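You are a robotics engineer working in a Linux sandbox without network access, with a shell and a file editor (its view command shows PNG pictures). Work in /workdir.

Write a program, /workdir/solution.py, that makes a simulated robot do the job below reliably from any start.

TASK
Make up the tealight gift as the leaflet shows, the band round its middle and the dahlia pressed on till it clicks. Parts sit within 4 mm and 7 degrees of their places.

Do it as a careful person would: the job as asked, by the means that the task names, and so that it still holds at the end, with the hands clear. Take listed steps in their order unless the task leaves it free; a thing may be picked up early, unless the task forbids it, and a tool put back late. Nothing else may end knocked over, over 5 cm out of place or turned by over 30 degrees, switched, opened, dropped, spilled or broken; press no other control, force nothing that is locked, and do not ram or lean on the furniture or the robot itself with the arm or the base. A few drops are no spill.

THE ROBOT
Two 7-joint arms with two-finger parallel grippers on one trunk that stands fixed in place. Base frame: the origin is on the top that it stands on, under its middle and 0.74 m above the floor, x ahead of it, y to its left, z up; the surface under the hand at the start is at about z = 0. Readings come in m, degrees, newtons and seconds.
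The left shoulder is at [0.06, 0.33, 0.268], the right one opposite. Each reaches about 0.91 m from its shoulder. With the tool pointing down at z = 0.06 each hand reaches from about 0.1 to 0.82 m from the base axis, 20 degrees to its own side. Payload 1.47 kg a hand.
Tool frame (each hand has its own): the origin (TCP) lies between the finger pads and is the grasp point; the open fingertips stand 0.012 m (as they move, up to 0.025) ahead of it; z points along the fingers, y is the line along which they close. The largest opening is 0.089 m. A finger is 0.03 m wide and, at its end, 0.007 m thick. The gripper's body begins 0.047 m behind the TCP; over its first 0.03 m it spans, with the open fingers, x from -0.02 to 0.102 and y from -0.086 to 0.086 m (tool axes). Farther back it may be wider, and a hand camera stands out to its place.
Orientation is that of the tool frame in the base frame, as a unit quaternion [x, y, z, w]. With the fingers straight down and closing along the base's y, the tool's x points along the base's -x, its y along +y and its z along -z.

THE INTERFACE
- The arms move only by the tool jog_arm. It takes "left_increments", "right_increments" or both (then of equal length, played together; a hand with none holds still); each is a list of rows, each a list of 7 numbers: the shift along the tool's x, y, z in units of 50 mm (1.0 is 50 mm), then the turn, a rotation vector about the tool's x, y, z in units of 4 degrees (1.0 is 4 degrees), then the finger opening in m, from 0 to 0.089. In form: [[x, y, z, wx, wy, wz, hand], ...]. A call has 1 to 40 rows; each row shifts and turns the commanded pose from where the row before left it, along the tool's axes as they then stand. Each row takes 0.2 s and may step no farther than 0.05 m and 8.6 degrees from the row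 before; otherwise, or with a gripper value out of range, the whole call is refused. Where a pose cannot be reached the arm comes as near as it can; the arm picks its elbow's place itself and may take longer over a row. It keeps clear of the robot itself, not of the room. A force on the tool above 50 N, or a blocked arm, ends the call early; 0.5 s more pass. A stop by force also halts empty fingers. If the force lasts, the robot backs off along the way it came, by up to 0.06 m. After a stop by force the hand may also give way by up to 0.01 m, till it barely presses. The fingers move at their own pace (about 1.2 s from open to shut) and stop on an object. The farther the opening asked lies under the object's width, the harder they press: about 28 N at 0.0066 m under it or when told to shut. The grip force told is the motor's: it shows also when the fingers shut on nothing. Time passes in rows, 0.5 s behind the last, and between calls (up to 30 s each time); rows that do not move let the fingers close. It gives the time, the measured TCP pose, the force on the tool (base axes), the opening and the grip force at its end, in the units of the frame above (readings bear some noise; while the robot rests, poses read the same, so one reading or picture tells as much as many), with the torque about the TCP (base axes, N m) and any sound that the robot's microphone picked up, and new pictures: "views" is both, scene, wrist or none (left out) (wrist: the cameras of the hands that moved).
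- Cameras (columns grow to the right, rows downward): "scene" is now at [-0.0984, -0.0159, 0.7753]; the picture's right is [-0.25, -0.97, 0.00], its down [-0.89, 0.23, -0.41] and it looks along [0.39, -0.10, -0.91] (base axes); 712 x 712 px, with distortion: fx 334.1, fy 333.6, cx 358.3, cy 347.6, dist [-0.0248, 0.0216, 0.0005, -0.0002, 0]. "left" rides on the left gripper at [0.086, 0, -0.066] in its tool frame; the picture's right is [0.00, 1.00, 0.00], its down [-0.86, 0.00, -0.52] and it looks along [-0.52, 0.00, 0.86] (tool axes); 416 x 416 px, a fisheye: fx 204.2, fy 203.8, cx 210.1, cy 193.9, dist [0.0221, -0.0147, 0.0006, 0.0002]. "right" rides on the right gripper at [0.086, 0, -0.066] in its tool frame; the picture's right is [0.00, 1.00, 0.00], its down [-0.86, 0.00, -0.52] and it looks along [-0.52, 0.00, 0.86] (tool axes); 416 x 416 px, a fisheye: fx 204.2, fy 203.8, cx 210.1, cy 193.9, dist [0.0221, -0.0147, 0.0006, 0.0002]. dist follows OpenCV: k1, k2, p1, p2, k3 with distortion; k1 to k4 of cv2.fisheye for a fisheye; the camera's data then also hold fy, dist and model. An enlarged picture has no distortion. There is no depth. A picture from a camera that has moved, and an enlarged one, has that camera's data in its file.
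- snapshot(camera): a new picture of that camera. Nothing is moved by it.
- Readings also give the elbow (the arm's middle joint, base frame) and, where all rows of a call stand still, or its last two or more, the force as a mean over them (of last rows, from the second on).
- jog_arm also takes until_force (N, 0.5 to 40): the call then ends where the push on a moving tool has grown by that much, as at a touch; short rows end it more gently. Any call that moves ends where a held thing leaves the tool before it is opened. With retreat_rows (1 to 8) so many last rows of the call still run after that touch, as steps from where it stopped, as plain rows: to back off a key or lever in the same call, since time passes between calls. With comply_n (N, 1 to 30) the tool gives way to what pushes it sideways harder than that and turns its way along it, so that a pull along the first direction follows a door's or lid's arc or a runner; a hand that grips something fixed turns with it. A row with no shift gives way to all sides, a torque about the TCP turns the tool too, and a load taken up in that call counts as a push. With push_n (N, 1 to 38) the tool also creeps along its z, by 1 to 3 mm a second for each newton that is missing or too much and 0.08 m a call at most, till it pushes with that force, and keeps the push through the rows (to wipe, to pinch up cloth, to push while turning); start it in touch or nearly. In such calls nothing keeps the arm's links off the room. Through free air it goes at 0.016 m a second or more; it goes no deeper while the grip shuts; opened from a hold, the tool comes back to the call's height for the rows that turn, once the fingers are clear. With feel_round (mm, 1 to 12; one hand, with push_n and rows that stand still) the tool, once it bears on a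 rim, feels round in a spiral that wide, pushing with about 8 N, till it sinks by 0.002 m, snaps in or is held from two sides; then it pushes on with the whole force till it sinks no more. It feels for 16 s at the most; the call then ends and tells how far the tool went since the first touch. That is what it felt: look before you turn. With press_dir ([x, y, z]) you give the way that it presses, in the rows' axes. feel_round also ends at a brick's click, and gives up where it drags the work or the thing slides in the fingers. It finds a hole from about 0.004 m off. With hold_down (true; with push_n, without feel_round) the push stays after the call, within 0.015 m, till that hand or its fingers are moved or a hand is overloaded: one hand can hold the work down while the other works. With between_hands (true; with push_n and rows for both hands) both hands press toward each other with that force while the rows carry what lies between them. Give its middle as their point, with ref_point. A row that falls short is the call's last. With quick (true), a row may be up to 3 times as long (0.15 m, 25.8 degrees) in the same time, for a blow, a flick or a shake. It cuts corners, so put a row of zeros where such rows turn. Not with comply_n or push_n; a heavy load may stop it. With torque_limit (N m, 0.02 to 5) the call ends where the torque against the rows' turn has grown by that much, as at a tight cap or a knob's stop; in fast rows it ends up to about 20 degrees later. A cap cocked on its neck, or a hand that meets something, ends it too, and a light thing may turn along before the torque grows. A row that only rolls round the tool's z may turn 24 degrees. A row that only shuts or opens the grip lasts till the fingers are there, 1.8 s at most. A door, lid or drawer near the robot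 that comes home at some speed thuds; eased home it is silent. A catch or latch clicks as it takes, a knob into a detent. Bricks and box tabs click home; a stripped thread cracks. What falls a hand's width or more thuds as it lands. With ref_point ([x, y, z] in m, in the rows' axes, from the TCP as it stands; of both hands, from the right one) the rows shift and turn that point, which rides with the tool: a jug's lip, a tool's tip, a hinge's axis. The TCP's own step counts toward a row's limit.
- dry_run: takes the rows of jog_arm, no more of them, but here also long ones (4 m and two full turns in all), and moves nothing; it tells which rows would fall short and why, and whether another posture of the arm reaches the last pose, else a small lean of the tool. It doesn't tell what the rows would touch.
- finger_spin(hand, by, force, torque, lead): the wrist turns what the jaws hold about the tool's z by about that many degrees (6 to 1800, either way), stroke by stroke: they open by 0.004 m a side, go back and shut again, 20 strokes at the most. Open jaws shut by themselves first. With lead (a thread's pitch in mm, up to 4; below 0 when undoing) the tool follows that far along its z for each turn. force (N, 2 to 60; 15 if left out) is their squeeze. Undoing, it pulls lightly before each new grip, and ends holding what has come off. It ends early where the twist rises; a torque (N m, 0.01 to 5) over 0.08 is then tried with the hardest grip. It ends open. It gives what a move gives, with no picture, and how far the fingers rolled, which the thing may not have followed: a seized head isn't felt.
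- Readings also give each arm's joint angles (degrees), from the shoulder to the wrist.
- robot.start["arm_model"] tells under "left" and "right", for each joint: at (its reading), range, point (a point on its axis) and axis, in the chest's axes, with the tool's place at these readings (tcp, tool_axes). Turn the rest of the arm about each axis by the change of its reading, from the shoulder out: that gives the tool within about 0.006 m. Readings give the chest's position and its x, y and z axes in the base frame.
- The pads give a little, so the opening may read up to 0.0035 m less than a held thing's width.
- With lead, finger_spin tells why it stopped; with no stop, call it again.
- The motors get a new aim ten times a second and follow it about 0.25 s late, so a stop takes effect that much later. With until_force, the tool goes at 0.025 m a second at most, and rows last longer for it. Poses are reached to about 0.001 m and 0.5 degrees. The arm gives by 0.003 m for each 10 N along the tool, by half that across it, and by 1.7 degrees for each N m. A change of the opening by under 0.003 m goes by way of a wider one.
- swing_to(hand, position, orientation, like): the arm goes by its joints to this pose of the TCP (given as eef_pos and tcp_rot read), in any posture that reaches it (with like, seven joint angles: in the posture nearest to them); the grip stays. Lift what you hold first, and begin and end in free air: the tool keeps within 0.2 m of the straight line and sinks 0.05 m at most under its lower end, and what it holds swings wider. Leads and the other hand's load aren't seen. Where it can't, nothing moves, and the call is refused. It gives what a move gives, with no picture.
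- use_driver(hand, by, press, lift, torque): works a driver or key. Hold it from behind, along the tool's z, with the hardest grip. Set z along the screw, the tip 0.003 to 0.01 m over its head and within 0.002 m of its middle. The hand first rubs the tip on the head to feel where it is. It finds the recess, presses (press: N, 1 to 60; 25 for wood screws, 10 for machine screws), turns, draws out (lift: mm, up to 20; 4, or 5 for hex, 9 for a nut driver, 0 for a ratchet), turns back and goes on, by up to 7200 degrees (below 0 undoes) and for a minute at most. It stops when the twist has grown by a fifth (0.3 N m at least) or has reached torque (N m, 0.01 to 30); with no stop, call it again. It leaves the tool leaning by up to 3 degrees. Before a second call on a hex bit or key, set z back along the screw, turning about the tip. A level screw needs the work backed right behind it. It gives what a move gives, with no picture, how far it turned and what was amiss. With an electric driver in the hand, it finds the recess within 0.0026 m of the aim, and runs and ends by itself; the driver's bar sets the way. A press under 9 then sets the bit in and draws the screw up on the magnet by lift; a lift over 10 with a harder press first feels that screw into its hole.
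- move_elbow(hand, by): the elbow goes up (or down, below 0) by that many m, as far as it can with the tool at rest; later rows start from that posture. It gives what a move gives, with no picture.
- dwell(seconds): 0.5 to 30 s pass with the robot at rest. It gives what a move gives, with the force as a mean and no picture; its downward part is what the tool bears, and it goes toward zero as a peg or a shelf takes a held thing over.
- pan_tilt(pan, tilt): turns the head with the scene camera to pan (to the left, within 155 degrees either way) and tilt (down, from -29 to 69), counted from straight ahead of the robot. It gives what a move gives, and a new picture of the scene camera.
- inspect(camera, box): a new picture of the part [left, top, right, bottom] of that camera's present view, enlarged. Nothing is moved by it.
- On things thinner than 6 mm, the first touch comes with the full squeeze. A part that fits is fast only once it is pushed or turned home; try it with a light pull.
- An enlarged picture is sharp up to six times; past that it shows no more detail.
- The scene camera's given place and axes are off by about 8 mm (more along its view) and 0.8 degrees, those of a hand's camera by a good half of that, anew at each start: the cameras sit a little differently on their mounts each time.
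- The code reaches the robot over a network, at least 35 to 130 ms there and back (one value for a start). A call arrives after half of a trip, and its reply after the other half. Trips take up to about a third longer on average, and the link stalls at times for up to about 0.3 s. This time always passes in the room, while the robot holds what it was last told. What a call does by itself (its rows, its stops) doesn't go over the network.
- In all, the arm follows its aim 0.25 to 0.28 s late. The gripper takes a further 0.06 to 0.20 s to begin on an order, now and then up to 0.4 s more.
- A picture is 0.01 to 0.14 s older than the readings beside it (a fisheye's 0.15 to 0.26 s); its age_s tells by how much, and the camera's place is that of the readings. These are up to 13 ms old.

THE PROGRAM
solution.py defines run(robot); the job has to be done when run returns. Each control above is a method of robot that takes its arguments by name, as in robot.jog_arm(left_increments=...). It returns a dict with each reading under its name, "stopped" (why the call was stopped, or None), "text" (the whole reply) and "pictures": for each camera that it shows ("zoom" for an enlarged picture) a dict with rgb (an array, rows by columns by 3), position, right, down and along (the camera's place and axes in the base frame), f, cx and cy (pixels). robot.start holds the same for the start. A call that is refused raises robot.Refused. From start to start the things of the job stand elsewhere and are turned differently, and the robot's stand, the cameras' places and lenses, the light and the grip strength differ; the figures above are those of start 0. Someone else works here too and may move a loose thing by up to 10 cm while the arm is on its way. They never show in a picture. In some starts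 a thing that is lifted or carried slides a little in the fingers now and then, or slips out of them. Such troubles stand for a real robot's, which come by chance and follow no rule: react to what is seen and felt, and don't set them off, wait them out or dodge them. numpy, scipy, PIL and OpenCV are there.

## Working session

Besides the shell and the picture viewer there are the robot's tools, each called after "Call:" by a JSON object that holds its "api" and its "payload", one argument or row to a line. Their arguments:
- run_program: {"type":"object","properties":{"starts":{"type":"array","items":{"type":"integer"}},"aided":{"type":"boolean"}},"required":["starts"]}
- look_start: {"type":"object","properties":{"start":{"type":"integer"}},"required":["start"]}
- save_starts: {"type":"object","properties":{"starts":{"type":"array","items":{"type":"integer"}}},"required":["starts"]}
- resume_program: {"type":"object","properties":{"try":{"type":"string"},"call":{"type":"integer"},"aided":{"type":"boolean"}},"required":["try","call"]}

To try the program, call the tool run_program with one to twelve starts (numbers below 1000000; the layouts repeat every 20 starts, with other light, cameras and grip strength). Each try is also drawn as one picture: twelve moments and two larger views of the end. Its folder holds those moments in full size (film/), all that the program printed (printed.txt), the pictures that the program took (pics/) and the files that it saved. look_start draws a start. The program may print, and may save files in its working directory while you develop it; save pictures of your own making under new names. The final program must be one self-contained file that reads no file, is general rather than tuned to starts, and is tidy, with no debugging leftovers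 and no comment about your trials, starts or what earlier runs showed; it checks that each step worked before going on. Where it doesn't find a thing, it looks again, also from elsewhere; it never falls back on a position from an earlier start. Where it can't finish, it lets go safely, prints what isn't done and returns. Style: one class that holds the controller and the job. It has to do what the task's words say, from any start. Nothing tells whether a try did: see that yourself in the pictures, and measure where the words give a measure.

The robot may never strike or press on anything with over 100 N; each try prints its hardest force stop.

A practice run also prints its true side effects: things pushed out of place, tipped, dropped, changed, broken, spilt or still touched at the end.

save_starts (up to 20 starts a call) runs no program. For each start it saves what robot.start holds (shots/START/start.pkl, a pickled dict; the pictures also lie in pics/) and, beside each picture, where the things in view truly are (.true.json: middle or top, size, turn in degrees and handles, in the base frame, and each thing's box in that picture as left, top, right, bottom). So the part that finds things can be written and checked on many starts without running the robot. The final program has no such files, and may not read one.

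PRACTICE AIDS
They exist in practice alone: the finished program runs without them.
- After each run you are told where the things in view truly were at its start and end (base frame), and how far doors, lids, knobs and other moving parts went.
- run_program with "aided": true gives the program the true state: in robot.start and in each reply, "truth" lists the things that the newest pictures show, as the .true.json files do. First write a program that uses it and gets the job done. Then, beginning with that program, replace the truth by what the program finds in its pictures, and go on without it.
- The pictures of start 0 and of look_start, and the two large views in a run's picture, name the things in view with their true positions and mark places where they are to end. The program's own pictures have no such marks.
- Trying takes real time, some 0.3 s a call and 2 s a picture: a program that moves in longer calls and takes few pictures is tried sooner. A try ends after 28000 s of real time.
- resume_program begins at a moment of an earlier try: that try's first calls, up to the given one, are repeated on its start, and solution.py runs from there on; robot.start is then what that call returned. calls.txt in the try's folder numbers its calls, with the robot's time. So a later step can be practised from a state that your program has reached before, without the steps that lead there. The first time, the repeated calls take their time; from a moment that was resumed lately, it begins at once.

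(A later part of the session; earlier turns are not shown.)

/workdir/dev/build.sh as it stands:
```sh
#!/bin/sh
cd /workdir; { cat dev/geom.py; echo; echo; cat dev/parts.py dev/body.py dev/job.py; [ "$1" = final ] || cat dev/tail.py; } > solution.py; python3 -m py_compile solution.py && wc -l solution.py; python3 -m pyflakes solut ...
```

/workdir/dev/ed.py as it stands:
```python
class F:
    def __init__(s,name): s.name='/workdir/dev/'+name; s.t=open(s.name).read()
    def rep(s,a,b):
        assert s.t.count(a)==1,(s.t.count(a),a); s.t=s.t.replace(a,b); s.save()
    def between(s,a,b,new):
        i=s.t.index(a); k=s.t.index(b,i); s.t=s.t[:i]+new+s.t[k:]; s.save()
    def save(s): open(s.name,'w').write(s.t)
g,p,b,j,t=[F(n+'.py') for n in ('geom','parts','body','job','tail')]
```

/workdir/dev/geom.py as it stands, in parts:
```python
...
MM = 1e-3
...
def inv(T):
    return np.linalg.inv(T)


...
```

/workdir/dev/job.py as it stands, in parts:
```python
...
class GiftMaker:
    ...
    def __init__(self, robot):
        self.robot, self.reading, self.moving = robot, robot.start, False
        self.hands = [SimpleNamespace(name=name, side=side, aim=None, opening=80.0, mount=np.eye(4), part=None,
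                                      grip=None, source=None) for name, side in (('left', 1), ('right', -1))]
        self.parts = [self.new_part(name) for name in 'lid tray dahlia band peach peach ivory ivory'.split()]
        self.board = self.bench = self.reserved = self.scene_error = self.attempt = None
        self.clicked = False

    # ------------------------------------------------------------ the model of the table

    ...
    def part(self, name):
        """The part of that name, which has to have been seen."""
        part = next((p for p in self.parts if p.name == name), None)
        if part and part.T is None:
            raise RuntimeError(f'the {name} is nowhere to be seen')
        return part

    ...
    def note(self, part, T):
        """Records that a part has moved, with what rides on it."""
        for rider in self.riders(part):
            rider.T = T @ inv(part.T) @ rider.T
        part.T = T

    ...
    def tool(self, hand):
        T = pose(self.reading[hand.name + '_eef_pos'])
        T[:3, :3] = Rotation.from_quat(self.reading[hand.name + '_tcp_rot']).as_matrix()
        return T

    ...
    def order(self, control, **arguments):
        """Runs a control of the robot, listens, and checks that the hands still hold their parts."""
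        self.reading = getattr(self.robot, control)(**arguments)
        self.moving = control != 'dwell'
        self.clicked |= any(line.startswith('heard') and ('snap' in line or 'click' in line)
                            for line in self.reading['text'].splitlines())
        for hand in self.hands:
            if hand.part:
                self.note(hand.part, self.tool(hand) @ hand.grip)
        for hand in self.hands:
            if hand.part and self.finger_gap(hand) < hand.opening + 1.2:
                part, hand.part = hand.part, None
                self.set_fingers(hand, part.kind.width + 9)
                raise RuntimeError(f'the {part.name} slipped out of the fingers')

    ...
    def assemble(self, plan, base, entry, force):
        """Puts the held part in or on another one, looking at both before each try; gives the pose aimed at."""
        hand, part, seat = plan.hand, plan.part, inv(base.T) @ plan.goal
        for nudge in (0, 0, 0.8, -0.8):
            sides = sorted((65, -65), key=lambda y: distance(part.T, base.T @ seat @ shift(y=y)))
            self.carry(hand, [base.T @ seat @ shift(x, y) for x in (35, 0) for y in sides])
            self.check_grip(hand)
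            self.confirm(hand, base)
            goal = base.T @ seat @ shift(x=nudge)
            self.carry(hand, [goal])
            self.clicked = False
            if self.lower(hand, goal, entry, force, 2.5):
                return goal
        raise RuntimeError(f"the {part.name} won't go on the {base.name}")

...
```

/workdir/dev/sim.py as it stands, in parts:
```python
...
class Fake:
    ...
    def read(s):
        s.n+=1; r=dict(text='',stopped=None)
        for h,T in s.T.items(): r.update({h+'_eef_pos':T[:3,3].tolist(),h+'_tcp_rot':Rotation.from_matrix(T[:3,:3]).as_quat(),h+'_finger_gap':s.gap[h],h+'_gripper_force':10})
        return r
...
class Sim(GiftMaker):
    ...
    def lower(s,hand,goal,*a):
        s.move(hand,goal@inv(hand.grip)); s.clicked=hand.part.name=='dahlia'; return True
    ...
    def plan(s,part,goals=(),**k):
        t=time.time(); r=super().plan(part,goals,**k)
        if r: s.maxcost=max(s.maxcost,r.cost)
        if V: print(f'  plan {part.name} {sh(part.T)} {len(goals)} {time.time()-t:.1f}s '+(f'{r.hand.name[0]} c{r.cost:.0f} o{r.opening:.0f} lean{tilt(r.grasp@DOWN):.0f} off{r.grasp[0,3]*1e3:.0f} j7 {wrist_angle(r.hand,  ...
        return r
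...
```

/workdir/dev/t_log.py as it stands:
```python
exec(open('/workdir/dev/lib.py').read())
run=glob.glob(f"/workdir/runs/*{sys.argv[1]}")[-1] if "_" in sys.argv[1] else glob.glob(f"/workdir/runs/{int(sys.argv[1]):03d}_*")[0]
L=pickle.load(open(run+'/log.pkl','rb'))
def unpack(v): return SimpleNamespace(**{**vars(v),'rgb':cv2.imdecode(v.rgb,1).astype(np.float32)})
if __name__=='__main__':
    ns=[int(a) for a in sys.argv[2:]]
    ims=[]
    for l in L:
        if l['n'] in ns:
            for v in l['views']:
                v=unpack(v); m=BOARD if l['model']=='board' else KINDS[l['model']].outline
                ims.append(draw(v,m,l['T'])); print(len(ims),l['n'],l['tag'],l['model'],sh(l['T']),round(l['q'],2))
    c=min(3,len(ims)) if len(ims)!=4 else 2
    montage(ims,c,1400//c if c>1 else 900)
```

```bash
cd /workdir; python3 dev/t_log.py 039_start82 377 358; cat dev/parts.py
```

```text
1 358 search board [355.84 -85.84   8.  ] [ 0.03 -0.    0.  ] 0
2 358 search board [355.84 -85.84   8.  ] [ 0.03 -0.    0.  ] 0
3 358 search board [355.84 -85.84   8.  ] [ 0.03 -0.    0.  ] 0
4 377 pose dahlia [332.64  21.97   8.  ] [64.48  0.   -0.  ] 0.66
5 377 pose dahlia [332.64  21.97   8.  ] [64.48  0.   -0.  ] 0.66
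6 377 pose dahlia [332.64  21.97   8.  ] [64.48  0.   -0.  ] 0.66
# ---------------------------------------------------------------- the things of the job (mm, origin under the middle)

def block(x, y, top, bottom=0.0):
    return corners((-x, x), (-y, y), (bottom, top))


def drum(radius, top, bottom=0.0, n=12):
    return np.vstack([ring(radius, bottom, n), ring(radius, top, n)])


def face(x, y, z, **how):
    """A level rectangle whose edges are sought from within."""
    return shape(loops=[corners((-x, x), (-y, y), (z,))[[0, 1, 3, 2]]], **how)


def kind(outlines, body, width, heights, period=180, offsets=(0,), squeeze=5.0, clear_fit=0.6):
    """A sort of part: what may show of it, what it fills, its symmetry, and how wide, high and where it is gripped.

    Card is crushed by the full grip, so the fingers are only asked to close to squeeze mm under the width.
    A pose that fits the pictures worse than clear_fit is in doubt.
    """
    return SimpleNamespace(outline=outlines[0], outlines=outlines, body=shape(body, spacing=4), width=width,
                           heights=heights, period=period, offsets=offsets, squeeze=squeeze, clear_fit=clear_fit)


# The dahlia's axes pass between two petals, where flat fingers hold it without turning it.
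PETALS = np.vstack([apply(pose(yaw=a), [[22.1, -1.6, 7.5], [22.1, 1.6, 7.5], [18.6, 5, 8]]) for a in range(15, 360, 30)])
TRAY_WALLS = [block(82, 23.1, 12)] + [corners((80.3 * s, 81.7 * s), (-22.6, 22.6), (1, 20)) for s in (1, -1)]
WAX = ring(17.8, 16.4)[::-1]
BOARD = shape([block(160, 390, 0, -8)], spacing=6)
ALONG = (0, 25, -25, 50, -50)
TEALIGHT = kind([shape(loops=[ring(19, 17)]), shape(loops=[WAX])], [drum(19, 17)], 37.6, (4, 7, 11.5), period=15,
                clear_fit=0.75)
KINDS = dict(
    tray=kind([shape(TRAY_WALLS)], TRAY_WALLS, 46, (3, 6), offsets=ALONG, squeeze=4),
    peach=TEALIGHT,
    ivory=TEALIGHT,
    lid=kind([shape([block(84, 25, 17)]), face(84, 25, 17)], [block(84, 25, 17)], 50, (4, 7), offsets=ALONG),
    box=kind([shape([block(84, 25, 21.5, 4.5), block(82, 23, 5)]), face(84, 25, 21.5)], [block(84, 25, 21.5)], 50, (7,),
             offsets=ALONG, squeeze=6),
    band=kind([shape([block(13, 27.3, 25.8)], spacing=1.5), face(9.7, 27.3, 25.8, striped=True)],
              [block(13, 27.3, 25.8), drum(2.5, 30, 25.8)], 54.6, (6, 9)),
    dahlia=kind([shape(loops=[PETALS, ring(4.6, 13.2, 12)])], [np.vstack([drum(21, 8), ring(4.3, 16, 12)])], 39.8,
                (2.5, 5), period=30))


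# ---------------------------------------------------------------- finding things on a map of the table

CELL = 2 * MM
MAP = np.stack(np.meshgrid(np.arange(0.03, 0.62, CELL), np.arange(-0.64, 0.64, CELL), [BOARD_TOP], indexing='ij'),
               -1)[:, :, 0]


def ramp(value, low, high):
    return np.clip((value - low) / (high - low), 0, 1).astype(np.float32)


def near(T, x, y):
    """The cells of the map within x and y mm of a pose, in its own axes."""
    dx, dy = MAP[:, :1, 0] - T[0, 3], MAP[:1, :, 1] - T[1, 3]
    return (abs(dx * T[0, 0] + dy * T[1, 0]) < x * MM) & (abs(dx * T[0, 1] + dy * T[1, 1]) < y * MM)


def table_map(views, board=None):
    """The views laid on the board's plane; where the board is known, in units of its own colour."""
    colour, best = np.ones(MAP.shape, np.float32), np.ones(MAP.shape[:2])
    for view in views:
        uv = project(view, MAP)
        off_centre = abs(2 * uv / view.rgb.shape[1::-1] - 1).max(2)
        seen = sample(SimpleNamespace(rgb=cv2.GaussianBlur(view.rgb, (0, 0), 1)), uv)
        if board is not None:
            on_board = near(board, 150, 380) & (off_centre < 1)
            if not on_board.any():
                continue
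            grey = seen[on_board].mean(1)
            seen /= np.median(seen[on_board][grey <= 1.3 * np.percentile(grey, 35)], axis=0) + 1e-3
        colour[off_centre < best] = seen[off_centre < best]
        best = np.minimum(best, off_centre)
    return colour


def tints(colour):
    """Brightness, and how far each colour leans toward orange and toward pink."""
    light = colour.mean(-1) + 1e-3
    red, green, blue = np.moveaxis(colour, -1, 0)
    return light, (red - blue) / light, ((red + blue) / 2 - green) / light


def colour_evidence(colour):
    """For each cell of the map, how much it looks like each part (0 to 1)."""
    light, warm, rosy = tints(colour)
    pale = ramp(warm, 0.45, 0.35) * ramp(light, 1.3, 1.8)
    peach = ramp(warm, 0.45, 0.6) * ramp(light, 1.6, 2.2) * ramp(rosy, 0.25, 0.15)
    flowers = ramp(cv2.blur(abs(rosy - cv2.blur(rosy, (5, 5))), (3, 3)), 0.015, 0.035)
    pink = ramp(rosy, 0.12, 0.25)
    return dict(peach=peach, ivory=ramp(warm - 2 * rosy, 0.18, 0.28) * pale * ramp(light, 2.2, 2.8),
                tray=np.maximum(ramp(warm - 2 * rosy, 0.11, 0.17) * pale, peach), lid=flowers, box=flowers,
                band=pink, dahlia=pink, knob=ramp(rosy, 0.15, 0.05) * ramp(light, 1.8, 2.6))


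def match_score(evidence, points, eye, place, yaw):
    """How well the silhouette of the points, as seen at the given place, stands out at each cell."""
    world = apply(pose(place, yaw), points)
    shadow = (eye + (world - eye) * (BOARD_TOP - eye[2]) / (world[:, 2:] - eye[2]) - place)[:, 1::-1] / CELL
    half = np.ceil(abs(shadow).max(0)).astype(int) + 5
    inside = np.zeros(2 * half[::-1] + 1, np.uint8)
    cv2.fillConvexPoly(inside, cv2.convexHull(np.rint((shadow + half) * 8).astype(np.int32)), 1, shift=3)
    around = cv2.dilate(inside, cv2.getStructuringElement(cv2.MORPH_ELLIPSE, (9, 9))) - inside
    return cv2.filter2D(evidence, -1, inside / inside.sum() - around / around.sum(), borderType=cv2.BORDER_CONSTANT)


def best_match(evidence, points, eye, yaws=(0,), bonus=0.0):
    """The pose on the board's plane at which the points' silhouette fits best, and its score."""
    bonus = np.broadcast_to(bonus, evidence.shape)
    place, window = np.array([0.33, 0, BOARD_TOP]), np.s_[:, :]
    for _ in range(2):
        found = []
        for yaw in yaws:
            score = match_score(evidence[window], points, eye, place, yaw) + bonus[window]
            found.append((score.max(), yaw, np.unravel_index(score.argmax(), score.shape)))
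        score, yaw, cell = max(found)
        place = MAP[window][cell]
        half = int(np.linalg.norm(points, axis=1).max() / CELL) + 25
        window = tuple(slice(max(k - half, 0), k + half) for k in cell)
        yaws = yaw + np.arange(-8, 9, 2) if len(yaws) > 1 else yaws
    return pose(place, yaw), score


def find_part(name, evidence, eye, taken):
    """The likeliest pose of a part on the map, outside the cells taken by other things, and its score."""
    round_part = KINDS[name].period < 180
    bonus = -1.0 * taken
    if name == 'dahlia':
        knob = match_score(evidence['knob'], ring(4, 15) * MM, eye, np.array([0.33, 0, BOARD_TOP]), 0)
        bonus += 0.5 * cv2.dilate(knob, np.ones((5, 5))) - 0.2
    return best_match(evidence[name], KINDS[name].outline.points, eye, (0,) if round_part else range(0, 180, 12), bonus)


def find_board(views):
    """The board's pose as the views show it, and the share of its outline that was seen."""
    grey = table_map(views).mean(2)
    dark = ramp(grey / np.percentile(grey, 80), 0.55, 0.4) * (grey > 1)
    guess, _ = best_match(dark, BOARD.points, views[0].T[:3, 3], (-6, 0, 6))
    return fit(views, BOARD, guess, [10, 10, 40, 2, 2, 2], reach=16, tolerance=1)


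# ---------------------------------------------------------------- measuring a part in close views

def resting_poses(part_kind, T, board, doubt):
    """How a part may lie at its place (on the board, on the table, on the board's edge), and how far it may tilt."""
    flat = pose((*T[:2, 3], BOARD_TOP), heading(T))
    local = apply(inv(board), flat[:3, 3])[:2] / MM
    axis = np.argmax(abs(local) - [160, 390])
    beyond = abs(local[axis]) - [160, 390][axis]
    outward = board[:3, axis] * np.sign(local[axis])
    reach = (part_kind.body.points @ flat[:3, :3].T @ outward).max() / MM
    poses = [(flat, 0)] if beyond < doubt else []
    if beyond > reach - doubt:
        poses.append((shift(z=-8) @ flat, 0))
    if -doubt < beyond < reach + doubt:
        slope = np.arcsin(8 / (np.clip(beyond, 0, reach) + reach))
        lean = [0, 0, reach * MM * np.sin(slope) - BOARD_TOP, *slope * np.cross([0, 0, 1], outward)]
        poses += [(shifted(flat, np.eye(3), np.array(lean) * [1, 1, 1, k, k, 1]), 8) for k in (1, 1.35)]
    return poses


def propped_poses(part_kind, T):
    """How a part may lie at its place after falling on another one, and how far it may tilt from there."""
    length, width, height = np.ptp(part_kind.body.points, axis=0) / MM
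    rises = (0, 12, -12, 24, -24)
    for along, across, z in itertools.product(rises, rises, (8, 18, 28)):
        if np.hypot(along, across) + z < 37:
            U = pose(yaw=heading(T), pitch=np.degrees(along / length), roll=np.degrees(across / width))
            top = apply(U, [0, 0, height * MM])
            yield pose((*(T[:2, 3] - top[:2]), (z - bottom(part_kind.body, U)) * MM)) @ U, 10


def measure(views, part_kind, guesses, doubt):
    """The best fit of a part from guesses (pose, possible tilt) that may be off by doubt mm, and its quality."""
    found = []
    spin = 0 if part_kind is TEALIGHT else min(8, doubt)
    yaws = (0, 10, 20) if part_kind.period == 30 and doubt > 6 else (0,)
    for (T, slant), yaw, model in itertools.product(guesses, yaws, part_kind.outlines):
        T = T @ pose(yaw=yaw)
        passes = [[doubt, doubt, 0, 0, 0, spin]] + [[3, 3, 4, slant, slant, spin / 3]] * bool(slant)
        for freedom in passes + [[doubt, 1.5, 2 * bool(slant), slant / 2, slant / 2, spin / 4]]:
            T, quality = fit(views, model, T, freedom, T[:3, :3])
        found.append((T, quality - 0.08 * bool(slant)))
    return max(found, key=lambda f: f[1])


def find_pose(views, part_kind, T, board, thorough):
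    """A part's pose near T, resting as usual or, if thorough, also propped up on something; with the fit's quality."""
    start, raised = T, [T[2, 3]] if T[2, 3] > BOARD_TOP + MM else []
    for these, doubt in ((views[:1], 14), (views, 4)):
        places = [T @ shift(x) for x in ((0, 22, -22) if doubt > 4 and part_kind.offsets is ALONG else (0,))]
        guesses = [guess for U in places for guess in resting_poses(part_kind, U, board, doubt)]
        T, quality = measure(these, part_kind, guesses + [(level(T, z), 0) for z in raised], doubt)
    if thorough and quality < part_kind.clear_fit:
        U, other = measure(views, part_kind, list(propped_poses(part_kind, start)), 14)
        if other > quality + 0.1:
            flat = abs(U[2, 3] - BOARD_TOP) < 3 * MM and tilt(U) < 2.5 and not raised
            return level(U, BOARD_TOP) if flat else U, other
    return T, quality


def rolled(T, angle):
    """The band's pose turned about its width, through its middle."""
    return T @ shift(z=12.9) @ pose(pitch=angle) @ shift(z=-12.9)


def band_roll(views, T):
    """By how many degrees the band lies rolled from upright, told by where its golden stud shows or may hide."""
    stud = np.vstack([ring(1.8, z, 8) for z in (27, 28, 29)]) * MM
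    scores = {}
    for roll, view in itertools.product((0, 90, -90), views):
        U = rolled(T, roll)
        shown = stud[~crosses(KINDS['band'].outline.solids, apply(inv(U), view.T[:3, 3]), stud, 1.0)]
        if len(shown) >= 6:
            light, warm, rosy = tints(sample(view, project(view, np.array([apply(U @ shift(y=y), shown)
                                                                           for y in (0, -9, 9)]))))
            gold = np.percentile(warm - 2 * rosy, 80, axis=1)
            scores[roll] = max(scores.get(roll, 0), gold[0] - gold[1:].max())
    return max({0: 0.2, 90: 0.15, -90: 0.15, 180: 0.1, **scores}.items(), key=lambda item: item[1])[0]
```

View /workdir/pics/m.png

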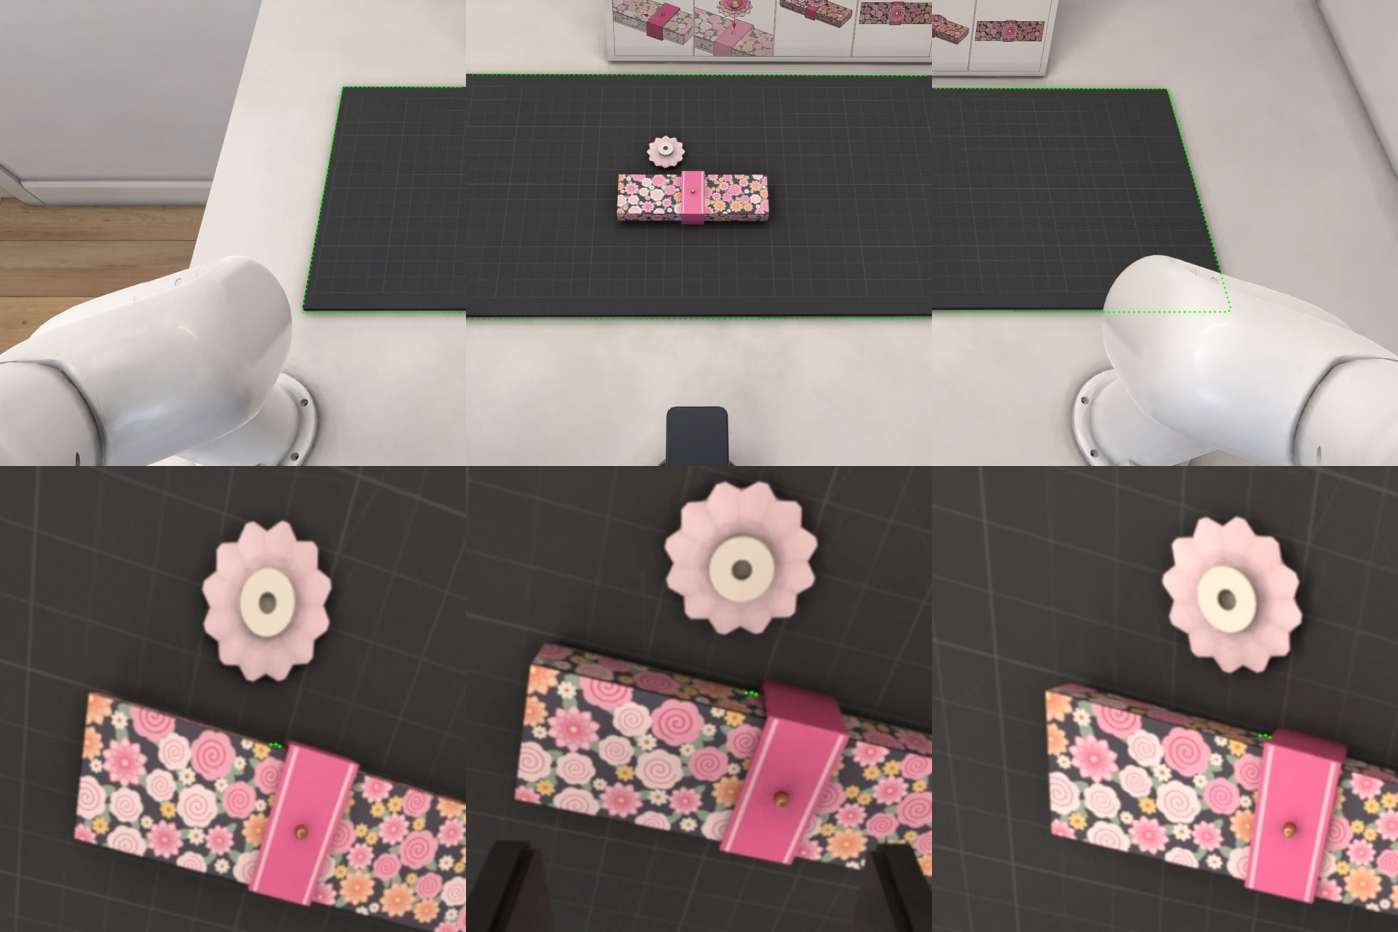

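```bash
cd /workdir; cat dev/geom.py
```

```text
"""Makes up the tealight gift: tray, peach and ivory tealights, lid, band and dahlia.

Poses are 4 x 4 matrices in metres. Plain numbers for sizes, shifts and tolerances are in mm and degrees.
"""
import heapq
import itertools
from functools import cache
from types import SimpleNamespace

import cv2
import numpy as np
from scipy.ndimage import gaussian_filter1d, grey_opening, maximum_filter1d
from scipy.optimize import least_squares
from scipy.spatial import ConvexHull
from scipy.spatial.transform import Rotation

MM = 1e-3


# ---------------------------------------------------------------- poses

def pose(p=(0, 0, 0), yaw=0.0, pitch=0.0, roll=0.0):
    T = np.eye(4)
    T[:3, :3] = Rotation.from_euler('ZYX', [yaw, pitch, roll], degrees=True).as_matrix()
    T[:3, 3] = p
    return T


def shift(x=0.0, y=0.0, z=0.0):
    """A pure shift, given in mm."""
    return pose(np.array([x, y, z]) * MM)


def motion(d):
    """The pose made of a shift d[:3] and a rotation vector d[3:]."""
    T = pose(d[:3])
    T[:3, :3] = Rotation.from_rotvec(d[3:]).as_matrix()
    return T


def difference(a, b):
    """Where b lies in the frame of a: a shift in mm and a rotation vector in degrees."""
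    T = inv(a) @ b
    return np.append(T[:3, 3] / MM, Rotation.from_matrix(T[:3, :3]).as_rotvec(degrees=True))


def inv(T):
    return np.linalg.inv(T)


def apply(T, points):
    return np.asarray(points) @ T[:3, :3].T + T[:3, 3]


def heading(T):
    """The turn about the vertical, in degrees, that is left when the tilt is taken out."""
    return np.degrees(np.arctan2(T[1, 0] - T[0, 1], T[0, 0] + T[1, 1]))


def tilt(T):
    return np.degrees(np.arccos(np.clip(T[2, 2], -1, 1)))


def distance(a, b):
    """The horizontal distance between two poses."""
    return np.linalg.norm(a[:2, 3] - b[:2, 3]) / MM


def level(T, z=None):
    return pose((*T[:2, 3], T[2, 3] if z is None else z), heading(T))


def wrap(value, period=360.0):
    return (value + period / 2) % period - period / 2


# ---------------------------------------------------------------- shapes (given in mm)

def corners(xs, ys, zs):
    return np.array(list(itertools.product(xs, ys, zs)), float)


def ring(radius, z, n=24):
    a = np.arange(n) * 2 * np.pi / n
    return np.column_stack([radius * np.cos(a), radius * np.sin(a), np.full(n, z)])


def along_edges(segments, spacing):
    """Points with their tangents, spread along line segments."""
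    out = []
    for a, b in segments:
        length = np.linalg.norm(b - a)
        n = max(1, round(length / spacing))
        out += [[*(a + (b - a) * (k + 0.5) / n), *((b - a) / length)] for k in range(n)]
    return np.array(out).reshape(-1, 6)


def planes_of(points):
    return np.unique(ConvexHull(points).equations.round(7), axis=0)


def shape(solids=(), loops=(), spacing=2.0, striped=False):
    """A model made of convex solids, seen by their outline, and of loops with plain ground on their right."""
    solids = [s * MM for s in solids]
    segments = []
    for points in solids:
        hull = ConvexHull(points)
        for i, neighbours in enumerate(hull.neighbors):
            for k, j in enumerate(neighbours):
                if j > i and hull.equations[i, :3] @ hull.equations[j, :3] < 0.999:
                    segments.append(points[np.delete(hull.simplices[i], k)])
    rims = [pair for loop in loops for pair in zip(loop * MM, np.roll(loop, -1, axis=0) * MM)]
    points, edges = np.vstack(solids + [loop * MM for loop in loops]), along_edges(segments, spacing * MM)
    return SimpleNamespace(solids=[planes_of(s) for s in solids], edges=edges, rims=along_edges(rims, spacing * MM),
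                           points=points, wire=np.vstack([points, edges[:, :3]]), striped=striped)


def solids_at(model, T):
    return [planes @ inv(T) for planes in model.solids]


def bottom(model, T):
    return apply(T, model.points)[:, 2].min() / MM


def gap(a, Ta, b, Tb):
    """About how far apart two placed shapes are (below 0 where they overlap)."""
    T = inv(Tb) @ Ta
    return min((planes[:, :3] @ points.T + planes[:, 3:]).max(0).min()
               for model, points in ((b, apply(T, a.wire)), (a, apply(inv(T), b.wire))) for planes in model.solids) / MM


def crosses(solids, eye, points, limit=np.inf):
    """Which rays from the eye through the points meet a solid (limit 1: before the point)."""
    hit = np.zeros(len(points), bool)
    for planes in solids:
        slope = (points - eye) @ planes[:, :3].T
        t = -(planes[:, :3] @ eye + planes[:, 3]) / np.where(slope == 0, 1e-12, slope)
        enter, leave = np.where(slope < 0, t, 0).max(1), np.where(slope >= 0, t, np.inf).min(1)
        hit |= (enter < leave) & (enter < limit)
    return hit


# ---------------------------------------------------------------- pictures

def camera_pose(picture):
    T = pose(picture['position'])
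    T[:3, :3] = Rotation.from_matrix(np.column_stack([picture[k] for k in ('right', 'down', 'along')])).as_matrix()
    return T


def make_view(picture, T, blockers=()):
    """An enlarged picture with its camera's pose and the solids that hide parts of it."""
    return SimpleNamespace(rgb=picture['rgb'].astype(np.float32), f=picture['f'],
                           c=np.array([picture['cx'], picture['cy']]), T=T, blockers=list(blockers))


def project(view, points):
    q = apply(inv(view.T), points)
    return view.f * q[..., :2] / np.maximum(q[..., 2:], MM) + view.c


def on_plane(view, uv, z):
    rays = np.column_stack([(uv - view.c) / view.f, np.ones(len(uv))]) @ view.T[:3, :3].T
    return view.T[:3, 3] + rays * ((z - view.T[2, 3]) / rays[:, 2:])


def sample(view, uv):
    uv = uv.astype(np.float32)
    return cv2.remap(view.rgb, uv[..., 0], uv[..., 1], cv2.INTER_CUBIC, borderMode=cv2.BORDER_REPLICATE)


# ---------------------------------------------------------------- fitting a model to the edges in pictures

def outline(view, model, T):
    """The model's visible outline: points, their pixels, and the pixels per mm outward."""
    eye = apply(inv(T), view.T[:3, 3])
    samples = np.vstack([model.edges, model.rims])
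    P, tangent = samples[:, :3], samples[:, 3:]
    out = np.cross(tangent, eye - P)
    keep = np.linalg.norm(out, axis=1) > 0.25 * np.linalg.norm(eye - P, axis=1)
    out /= np.linalg.norm(out, axis=1, keepdims=True) + 1e-12
    n = len(model.edges)
    front, back = (crosses(model.solids, eye, P[:n] + s * 0.01 * MM * out[:n]) for s in (1, -1))
    keep[:n] &= front != back
    out[:n][front] *= -1
    P, out, tangent = P[keep], out[keep], tangent[keep]
    uv = project(view, apply(T, P))
    along = project(view, apply(T, P + MM * tangent)) - uv
    normal = along[:, ::-1] * [1, -1] / np.linalg.norm(along, axis=1, keepdims=True)
    scale = ((project(view, apply(T, P + MM * out)) - uv) * normal).sum(1)
    keep = ((uv > 4) & (uv < np.array(view.rgb.shape[1::-1]) - 5)).all(1)
    for step in (0, 1.5 * MM):
        keep &= ~crosses(view.blockers, view.T[:3, 3], apply(T, P + step * out), 1.0)
    return P[keep], uv[keep], (normal * scale[:, None])[keep]


def edge_scores(view, uv, outward, reach, striped):
    """Searches across the outline for colour steps with plain ground beyond them; thin lines count only if striped.

    Gives the offsets tried (mm), and for each point and offset the step's exact place and its score.
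    """
    size = np.linalg.norm(outward, axis=1)
    ds = 0.5 / np.median(size)
    s = np.arange(-np.ceil(reach / ds) - 4, np.ceil((reach + 3.5) / ds) + 9) * ds
    sideways = (outward[:, ::-1] * [1, -1] / size[:, None])[:, None]
    line = uv[:, None] + s[:, None] * outward[:, None]
    colour = np.mean([sample(view, line + k * sideways) for k in (-1, 0, 1)], axis=0)
    if not striped:
        colour = grey_opening(colour, size=(1, 2 * int(0.5 / ds + 1.5) + 1, 1))
    step = np.linalg.norm(gaussian_filter1d(colour, 1.5, axis=1, order=1, mode='nearest'), axis=2)
    sharp = step / (step + 6)
    half = int(1.5 / ds)
    beyond = np.roll(maximum_filter1d(sharp, 2 * half + 1, axis=1), -(half + 6), axis=1)
    before, after = np.roll(step, 1, 1), np.roll(step, -1, 1)
    peak = (step >= before) & (step > after) & (abs(s) <= reach)
    where = s + ds * np.clip((before - after) / np.minimum(2 * (before - 2 * step + after), -1e-6), -0.5, 0.5)
    return s, where, np.where(peak, sharp * (1.1 - beyond), 0)


def shifted(T, axes, d):
    """T shifted along the given axes and turned about its own origin."""
    out = T.copy()
    out[:3, 3] += axes @ d[:3]
    out[:3, :3] = Rotation.from_rotvec(axes @ d[3:]).as_matrix() @ T[:3, :3]
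    return out


def observe(views, model, T, axes, reach):
    """For each view: how the outline moves with the six pose changes, and the edges near it."""
    out = []
    for view in views:
        P, uv, outward = outline(view, model, T)
        if len(P) >= 3:
            moved = [project(view, apply(shifted(T, axes, d * 1e-5), P)) for d in np.eye(6)]
            J = np.stack([((m - uv) * outward).sum(1) / (outward ** 2).sum(1) / 1e-5 for m in moved], 1)
            out.append((J, *edge_scores(view, uv, outward, reach, model.striped)))
    return out


def fit(views, model, T, freedom, axes=np.eye(3), reach=3.0, tolerance=0.5):
    """Refines a pose that may be off by freedom (mm and degrees, along and about the axes).

    Gives the pose and the share of the outline that lies on edges, in the worse of the first two axes.
    """
    bound = np.maximum(freedom, 0.01) * np.repeat([MM, np.pi / 180], 3)
    seen = observe(views, model, T, axes, 0.5)
    if not seen:
        return T, 0.0
    effect = np.abs(np.vstack([o[0] for o in seen])).max(0) * bound
    widest = np.argsort(effect)[-3:]
    tries = np.array(list(itertools.product(*[
        np.linspace(-b, b, 2 * min(int(e / 0.7), 8) + 1) if k in widest and e > 0.7 else [0]
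        for k, (b, e) in enumerate(zip(bound, effect))])))
    votes = 0
    for J, s, _, score in observe(views, model, T, axes, np.linalg.norm(effect[widest]) + 1):
        width = max(0.5, effect.max() / 16) / (s[1] - s[0])
        soft = gaussian_filter1d(maximum_filter1d(score, int(2 * width) + 1, axis=1), width / 2, axis=1)
        index = np.clip(np.rint((tries @ J.T - s[0]) / (s[1] - s[0])).astype(int), 0, len(s) - 1)
        votes = votes + soft[np.arange(len(J)), index].sum(1)
    total = tries[np.argmax(votes)]
    T = shifted(T, axes, total)
    last = 1.7 * tolerance
    # Blur makes bright things look larger. Where the height is known, that is a seventh unknown.
    stiffness = 4 / np.append(bound, (0.01 if freedom[2] else 0.2) * MM) ** 2
    for reach in (*np.geomspace(reach, last, 2 + int(2 * np.log2(reach / last))), last):
        seen = observe(views, model, T, axes, reach)
        if not seen:
            return T, 0.0
        J = np.pad(np.vstack([o[0] for o in seen]), ((0, 0), (0, 1)), constant_values=1 / MM)
        best = [(score * np.exp(-(s / reach) ** 2)).argmax(1)[:, None] for _, s, _, score in seen]
        offset, weight = (np.concatenate([np.take_along_axis(o[k], b, 1)[:, 0] for o, b in zip(seen, best)])
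                          for k in (2, 3))
        weight = np.where(weight > 0.15, weight, 0)
        d = np.zeros(7)
        for _ in range(6):
            w = weight / (1 + ((offset - J @ d) / (reach / 4)) ** 2) / tolerance ** 2
            d = np.linalg.solve(J.T @ (J * w[:, None]) + np.diag(stiffness),
                                J.T @ (w * offset) - stiffness * np.append(total, 0))
        total = total + d[:6]
        T = shifted(T, axes, d[:6])
    agree = np.minimum(weight / 0.4, 1) * (abs(offset - J @ d) < tolerance)
    return T, min(agree @ J[:, k] ** 2 / ((J[:, k] ** 2).sum() + 1) for k in (0, 1))


# ---------------------------------------------------------------- a hand camera's mount, from the board's grid

BOARD_TOP = 8 * MM
GRID = 20 * MM


def grid_marks(rgb):
    """Pixels on thin bright lines over plain ground, with the lines' directions."""
    grey = rgb.mean(2)
    smooth = cv2.GaussianBlur(np.log(grey + 10), (0, 0), 1.0)
    gx, gy = (cv2.Sobel(smooth, -1, i, 1 - i, ksize=1) / 2 for i in (1, 0))
    xx, yy = (cv2.Sobel(smooth, -1, i, 2 - i, ksize=1) for i in (2, 0))
    xy = cv2.Sobel(smooth, -1, 1, 1, ksize=3) / 4
    bend = (xx + yy) / 2 - np.hypot((xx - yy) / 2, xy)
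    angle = 0.5 * np.arctan2(-2 * xy, yy - xx)
    normal = np.dstack([np.cos(angle), np.sin(angle)])
    to_crest = normal * (-(gx * normal[..., 0] + gy * normal[..., 1]) / np.minimum(bend, -1e-6))[..., None]
    ground, kernel = cv2.medianBlur(grey.astype(np.uint8), 5), np.ones((11, 11))
    plain = cv2.dilate(ground, kernel) < 1.15 * cv2.erode(ground, kernel) + 3
    found = (bend < -0.006) & (abs(to_crest) < 0.5).all(2) & plain
    return (np.argwhere(found)[:, ::-1] + to_crest[found])[::2], (normal[found][:, ::-1] * [1, -1])[::2]


def pose_over_grid(view):
    """The camera's pose in axes that follow the grid, up to whole squares, and how many marks agree."""
    uv, tangent = grid_marks(view.rgb)
    if len(uv) < 100:
        return view.T, 0
    d = (on_plane(view, uv + tangent, BOARD_TOP) - on_plane(view, uv, BOARD_TOP))[:, :2] @ [1, 1j]
    turn = -np.angle((d ** 4 / abs(d) ** 4).sum()) / 4
    d = d * np.exp(1j * turn)
    straight = abs(np.sin(2 * np.angle(d))) < 0.25
    uv, axis = uv[straight], (abs(d.real) > abs(d.imag))[straight].astype(int)

    def across(x):
        moved = SimpleNamespace(f=view.f, c=view.c, T=shifted(view.T, np.eye(3), x))
        return on_plane(moved, uv, BOARD_TOP)[np.arange(len(uv)), axis]

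    x = np.array([0, 0, 0, 0, 0, turn])
    waves = np.exp(2j * np.pi * across(x) / GRID)
    x[:2] = [-np.angle(waves[axis == k].sum()) * GRID / (2 * np.pi) for k in (0, 1)]
    for scale in (3, 1, 0.3, 0.1):
        x = least_squares(lambda x: wrap(across(x), GRID) / MM, x, loss='cauchy', f_scale=scale, x_scale=MM).x
    agree = abs(wrap(across(x), GRID)) < 0.3 * MM
    return shifted(view.T, np.eye(3), x), min(agree[axis == k].sum() for k in (0, 1))


def mount_error(pairs):
    """The camera's error on its mount, from pairs of told and seen poses; with the misfit of each (mm)."""
    def misfit(x):
        out = []
        for told, seen in pairs:
            T = pose((x[6], x[7], 0), np.degrees(x[8])) @ told @ motion(x[:6])
            off = T[:3, 3] - seen[:3, 3]
            out += [*wrap(off[:2], GRID) / MM, off[2] / MM, *3 * difference(seen, T)[3:]]
        return np.append(out, x[:6] / np.repeat([0.03, 0.1], 3))

    turn = np.radians(np.median([heading(seen @ inv(told)) for told, seen in pairs]))
    best = min((least_squares(misfit, [0, 0, 0, 0, 0, 0, dx, dy, turn], x_scale=MM, loss='soft_l1', f_scale=0.3)
                for dx, dy in itertools.product(np.arange(3) * GRID / 3, repeat=2)), key=lambda r: r.cost)
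    return motion(best.x[:6]), best.fun[:-6].reshape(-1, 6)
```

```bash
cd /workdir; sed -n '/made: drop/,$p' runs/039_start80/log.txt | grep -v "found\|missing\|STEP" | cut -c1-130 | head -60; python3 dev/t_log.py 039_start80 225 274 >/dev/null
```

```text
[194 241s] TROUBLE made: drop ('ivory', 2, 10, 8)
[200 250s] TROUBLE in order the ivory slipped out of the fingers
[216 267s]  plan ivory 2 0.0s r c4 o56 lean0 off-0 j7 -39 -> [328. -20.  10.] y-90.2 t0.0
[222 273s]   pose peach 2 [326.1 -16.4  34.6] y89.8 t0.0 0.35 moved 7.6
[225 277s]   pose peach 3 [328.4 -16.9  34.6] y89.8 t0.0 0.37 moved 9.6
[225 277s] TROUBLE in locate the ivory is not where it was
[240 313s]  plan ivory 2 0.1s r c28 o56 lean0 off-0 j7 21 -> [328. -20.  10.] y-90.2 t0.0
[246 318s]   pose peach 2 [327.3 -17.2  34.6] y89.8 t0.0 0.33 moved 9.0
[249 322s]   pose peach 3 [327.7 -17.6  34.6] y89.8 t0.0 0.34 moved 9.5
[249 322s] TROUBLE in locate the ivory is not where it was
[264 357s]  plan ivory 2 0.0s l c29 o56 lean0 off-0 j7 -38 -> [328. -20.  10.] y89.8 t0.0
[271 365s]   pose peach 2 [325.2 -20.6   8. ] y89.8 t0.0 0.4 moved 10.4
[274 369s]   pose peach 3 [322.6 -22.3   8. ] y89.8 t0.0 0.39 moved 11.1
[274 369s]   look peach [ 0.2  0.5 -0. ] 0.43
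[274 369s]  plan ivory 2 0.2s l c54 o56 lean0 off-0 j7 -37 -> [328. -20.  10.] y89.8 t0.0
[277 391s]   look peach [-3.1 -5.4  0. ] 0.49
[280 396s]  held ivory gap 40.6 13.8N
[284 400s]   grip peach [-2.2  0.  -2.1 -0.  -1.3 -0. ] 0.34
[284 400s] TROUBLE in check_grip the ivory has shifted in the fingers
[288 405s]  lowered True [-0.3 -0.1 -0.   0.  -0.2 -0.2] z45.7
[306 425s]  plan ivory 2 0.5s r c95 o56 lean0 off-0 j7 124 -> [328. -20.  10.] y89.8 t0.0
[312 432s]   pose peach 2 [329.4 -36.    8. ] y89.7 t0.0 0.42 moved 10.7
[315 435s]   pose peach 3 [328.9 -35.4  10. ] y89.7 t0.0 0.37 moved 10.0
[315 435s] TROUBLE in locate the ivory is not where it was
[330 470s]  plan ivory 2 0.5s r c116 o56 lean0 off-0 j7 -56 -> [328. -20.  10.] y-90.2 t0.0
[336 477s]   pose peach 2 [330.4 -39.    8. ] y89.7 t0.0 0.38 moved 13.9
[339 480s]   pose peach 3 [328.8 -39.3  10. ] y89.7 t0.0 0.28 moved 13.9
[339 480s] TROUBLE in locate the ivory is not where it was
[354 513s]  plan ivory 2 0.5s l c125 o56 lean0 off-0 j7 143 -> [328. -20.  10.] y-90.2 t0.0
[361 524s]   pose peach 2 [333.  -38.3   8. ] y89.7 t0.0 0.33 moved 14.0
[364 527s]   pose peach 3 [331.7 -37.4   8. ] y89.7 t0.0 0.35 moved 12.6
[364 527s] TROUBLE in locate the ivory is not where it was
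[379 562s]  plan ivory 2 0.4s l c145 o56 lean0 off-0 j7 -22 -> [328. -20.  10.] y89.8 t0.0
[386 571s]   pose peach 2 [333.3 -40.2  10. ] y89.7 t0.0 0.37 moved 15.8
[389 575s]   pose peach 3 [332.1 -33.8  10. ] y89.7 t0.0 0.37 moved 9.5
[389 575s] TROUBLE in locate the ivory is not where it was
[404 610s]  plan ivory 2 0.4s r c181 o56 lean0 off-0 j7 -41 -> [328. -20.  10.] y-90.2 t0.0
[410 616s]   pose peach 2 [331.2 -38.1  10. ] y89.7 t0.0 0.38 moved 13.2
[413 620s]   pose peach 3 [331.8 -37.1   8. ] y89.7 t0.0 0.38 moved 12.4
[413 620s]   look peach [ 0.2 -1.3 -0. ] 0.53
[413 620s]  plan ivory 2 0.6s NONE
[413 620s]  plan ivory 64 12.7s r c279 o56 lean35 off-8 j7 -12 -> [420.8 -39.6   8. ] y-135.0 t0.0
[417 654s]   look peach [5.7 5.5 0. ] 0.35
[417 654s] TROUBLE in confirm the ivory is not where it was
[433 674s]  plan ivory 2 0.5s NONE
[433 674s]  plan ivory 0 12.5s l c291 o56 lean10 off1 j7 128
[440 697s]   pose peach 2 [326.1 -36.7   8. ] y-120.3 t0.0 0.42 moved 7.0
[443 700s]   pose peach 3 [326.3 -35.7  10. ] y-120.3 t0.0 0.39 moved 6.9
[443 700s]   look peach [ 0.8 -0.8  0. ] 0.53
[443 700s]  plan ivory 2 0.4s NONE
[443 700s]  plan ivory 64 9.3s l c292 o56 lean50 off14 j7 -68 -> [240.8 -39.6   8. ] y45.0 t0.0
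[447 736s]   look peach [ 2.4 -5.3 -0. ] 0.48
[454 744s] TROUBLE in grasp the fingers missed the ivory
[470 764s]  plan ivory 2 0.5s NONE
[470 764s]  plan ivory 0 13.2s r c296 o56 lean35 off8 j7 -28
[476 785s]   pose peach 2 [334.4 -34.9   8. ] y59.7 t0.0 0.46 moved 3.8
[479 789s]   pose peach 3 [334.5 -35.2   8. ] y59.7 t0.0 0.41 moved 3.8
[479 789s]   look peach [ 4.  1. -0.] 0.43
[479 789s]  plan ivory 2 0.7s r c197 o56 lean0 off-0 j7 -27 -> [328. -20.  10.] y-90.2 t0.0
[483 814s]   look peach [1.5 1.  0. ] 0.4
```

```bash
cd /workdir; python3 - <<'EOF'
exec(open('dev/ed.py').read())
j.rep("""                self.note(hand.part, self.tool(hand) @ hand.grip)
        for hand in self.hands:
            if hand.part and""","""                self.note(hand.part, self.tool(hand) @ hand.grip)
                hand.part.sure = False
        for hand in self.hands:
            if hand.part and""")
j.rep("""        hand, part, seat = plan.hand, plan.part, inv(base.T) @ plan.goal
        for nudge""","""        hand, part, seat, self.clicked = plan.hand, plan.part, inv(base.T) @ plan.goal, False
        for nudge""")
j.rep("""            self.clicked = False
            if self.lower(hand, goal, entry, force, 2.5):
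""","""            if self.lower(hand, goal, entry, force, 2.5) or self.clicked:
""")
g.rep("""    return T, min(agree @ J[:, k] ** 2 / ((J[:, k] ** 2).sum() + 1) for k in (0, 1))""",
"""    least = 5 * len(views) / MM ** 2
    return T, min(agree @ J[:, k] ** 2 / max((J[:, k] ** 2).sum(), least) for k in (0, 1))""")
g.rep("""    Gives the pose and the share of the outline that lies on edges, in the worse of the first two axes.
""","""    Gives the pose and the share of the outline that lies on edges, in the worse of the first two axes;
    an outline that is nearly all hidden counts for little.
""")
EOF
dev/build.sh; cat dev/lib.py; cat dev/sim.py
```

```text
1605 solution.py
import pickle,sys,glob,json,time
from PIL import Image
exec(open('/workdir/dev/geom.py').read()); exec(open('/workdir/dev/parts.py').read())
np.set_printoptions(precision=2,suppress=True,linewidth=170)
def sh(T): return f'{T[:3,3]*1e3} {Rotation.from_matrix(T[:3,:3]).as_euler("ZYX",degrees=True)}'
def wview(l): return SimpleNamespace(rgb=l['rgb'].astype(np.float32),f=l['f'],c=l['c'],T=l['T'],blockers=l['blockers'])
def draw(view,model,T,k=1):
    im=cv2.resize(view.rgb.astype(np.uint8),None,fx=k,fy=k,interpolation=cv2.INTER_CUBIC)
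    P,uv,o=outline(view,model,T)
    for a in uv: cv2.circle(im,tuple(np.rint(((a+.5)*k-.5)*16).astype(int)),16,(0,255,0),-1,cv2.LINE_AA,4)
    return im
def montage(ims,cols,size,out='/workdir/pics/m.png'):
    ims=[cv2.resize(np.asarray(i,np.uint8),(size,size),interpolation=cv2.INTER_AREA) for i in ims]; ims+=[ims[0]*0]*(-len(ims)%cols)
    Image.fromarray(np.vstack([np.hstack(ims[i:i+cols]) for i in range(0,len(ims),cols)])).save(out)
def short(t): return t['name'].split()[0 if 'light' in t['name'] else -1]
def layout(n): return list({(t['name'],tuple(t['centre'])):t for g in glob.glob(f'/workdir/shots/{n%20}/pics/*.true.json') for t in json.load(open(g))['things']}.values())
def unpack(v): return SimpleNamespace(**{**vars(v),'rgb':cv2.imdecode(v.rgb,1).astype(np.float32)})
def logs(pat,tag=None,model=None):
    for f in sorted(glob.glob(f'/workdir/runs/{pat}/log.pkl')):
        for l in pickle.load(open(f,'rb')):
            if tag in (None,l['tag']) and model in (None,l['model']): yield dict(l,run=f.split('/')[3],views=[unpack(v) for v in l['views']])
"""offline logic harness: python3 dev/sim.py first last [jitter] [-v]"""
import sys,glob,json,time
for f in ('geom','parts','body','job'): exec(open(f'/workdir/dev/{f}.py').read())
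np.set_printoptions(precision=1,suppress=True,linewidth=170)
def sh(T): return f'{T[:3,3]*1e3} y{heading(T):.0f} t{tilt(T):.0f}'
def short(t): return t['name'].split()[0 if 'light' in t['name'] else -1]
def layout(n): return list({(t['name'],tuple(t['centre'])):t for g in glob.glob(f'/workdir/shots/{n%20}/pics/*.true.json') for t in json.load(open(g))['things']}.values())
V='-v' in sys.argv
class Fake:
    class Refused(Exception): pass
    def __init__(s):
        s.T={h:pose((0.3,0.43*k,0.45),180)@DOWN for h,k in (('left',1),('right',-1))}; s.gap={h:0.08 for h in s.T}; s.n=0; s.start=s.read()
    def read(s):
        s.n+=1; r=dict(text='',stopped=None)
        for h,T in s.T.items(): r.update({h+'_eef_pos':T[:3,3].tolist(),h+'_tcp_rot':Rotation.from_matrix(T[:3,:3]).as_quat(),h+'_finger_gap':s.gap[h],h+'_gripper_force':10})
        return r
    def jog_arm(s,until_force=None,push_n=None,press_dir=None,**k):
        for key,rows in k.items():
            h=key.split('_')[0]
            for r in rows: s.T[h]=s.T[h]@motion(np.array(r[:6])*np.repeat([0.05,np.radians(4)],3))
            s.gap[h]=r[6]
            for w,q in ((46,4),(37.6,5),(50,5),(50,6),(54.6,5),(39.8,5)):
                if abs(r[6]*1e3-(w-q))<1e-6: s.gap[h]=w*MM
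        return s.read()
    def swing_to(s,hand,position,orientation,like):
        s.T[hand]=pose(position); s.T[hand][:3,:3]=Rotation.from_quat(orientation).as_matrix(); return s.read()
    def dwell(s,seconds): return s.read()
class Sim(GiftMaker):
    def setup(s,n,rng,jit):
        L=layout(n); B=[t for t in L if short(t)=='board'][0]
        s.board=pose((*B['centre'][:2],BOARD_TOP),B['yaw']+90); s.scene_error=np.eye(4)
        s.true={}; s.asides=0; s.maxcost=0; s.rng=rng
        for t in L:
            p=next((p for p in s.parts if p.name==short(t) and p.T is None),None)
            if not p: continue
            T=pose((*t['centre'][:2],BOARD_TOP),t['yaw']); roll=0
            if t['tilt']>60: roll=90; T=shift(z=-8)@T
            elif t['tilt']>2:
                U=resting_poses(p.kind,T,s.board,10)[-2][0]; ax=np.cross([0,0,1],U[:3,2]); ax/=np.linalg.norm(ax)
                h=p.kind.body.points[:,2].max()/2; C=pose(np.array(t['centre'])+rng.normal(0,[1e-3,1e-3,5e-4]))
                T=C@motion(np.append([0,0,0],ax*np.radians(t['tilt']+rng.normal(0,1.2))))@pose(yaw=t['yaw'] if 'light' not in t['name'] else 0)@pose((0,0,-h))
            elif t['foot_top_z'][0]<0.002: T=shift(z=-8)@T
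            p.T=T; s.true[id(p)]=(T,roll)
        for p in list(rng.permutation(s.parts))[:jit]:
            for _ in range(100):
                a=rng.uniform(0,7); d=rng.uniform(40,100); T=shift(d*np.cos(a),d*np.sin(a))@level(p.T,BOARD_TOP)@pose(yaw=rng.uniform(-20,20))
                if (abs(difference(s.board,T)[:2])<(150,375)).all() and s.room(p.kind.body,T,p)>8: p.T=T; s.true[id(p)]=(T,0); break
        for p in s.parts: p.T=shift(*rng.normal(0,3,2))@level(p.T,BOARD_TOP)
    def survey(s): pass
    def release(s,hand,*a):
        if hand.part and hand.part.name=='box': s.reach=getattr(s,'reach',[])
        return super().release(hand,*a)
    def move_together(s,goals,**k):
        for h,T in goals:
            if h.part and h.part.name=='box': s.worst=max(getattr(s,'worst',0),strain(h,T))
        return super().move_together(goals,**k)
    def photo_of(s,*a): return None
    def showing(s,*a): return None
    def check_grip(s,h): pass
    def look_again(s,view,part,doubt=6): part.sure=True; return True
    def lower(s,hand,goal,*a):
        s.move(hand,goal@inv(hand.grip)); s.clicked=hand.part.name=='dahlia'; return True
    def set_aside(s,part):
        s.asides+=1; roll=part.roll; super().set_aside(part)
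        if roll and tilt(s.attempt.goal)<10: s.true[id(part)]=(part.T,roll*(1 if 1 else -1))
    def locate(s,part,plan):
        global find_pose,band_roll
        T,roll=s.true.pop(id(part),(part.T,part.roll))
        find_pose=lambda *a:(T,1); band_roll=lambda *a:roll
        try: return super().locate(part,plan)
        except RuntimeError: s.true[id(part)]=(T,roll); raise
    def plan(s,part,goals=(),**k):
        t=time.time(); r=super().plan(part,goals,**k)
        if r: s.maxcost=max(s.maxcost,r.cost)
        if V: print(f'  plan {part.name} {sh(part.T)} {len(goals)} {time.time()-t:.1f}s '+(f'{r.hand.name[0]} c{r.cost:.0f} o{r.opening:.0f} lean{tilt(r.grasp@DOWN):.0f} off{r.grasp[0,3]*1e3:.0f} j7 {wrist_angle(r.hand, r.start@r.grasp):.0f}'+(f' -> {sh(r.goal)}' if goals else '') if r else 'NONE'))
        return r
    def next_step(s):
        if time.time()-t>100: raise KeyboardInterrupt
        r=super().next_step()
        if V: print('STEP',r and r[0])
        return r
import io,contextlib
args=[int(a) for a in sys.argv[1:] if a[0]!='-']
for n in range(args[0],args[1]+1):
    G=Sim(Fake()); G.setup(n,np.random.default_rng(n),args[2] if len(args)>2 else 0); t=time.time(); o=io.StringIO()
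    with contextlib.redirect_stdout(sys.stdout if V else o): 
        try: G.make_gift()
        except KeyboardInterrupt: print('TIMEOUT')
    L=o.getvalue().splitlines()
    if L!=['The gift is made up.'] or '-q' not in sys.argv: print(n,f'{time.time()-t:.0f}s calls',G.robot.n,'asides',G.asides,'maxcost',round(G.maxcost),'strain',np.round(getattr(G,'worst',0)),'board y',round(G.board[1,3]*1e3),'' if L==['The gift is made up.'] else list(dict.fromkeys(L)),flush=True)
```

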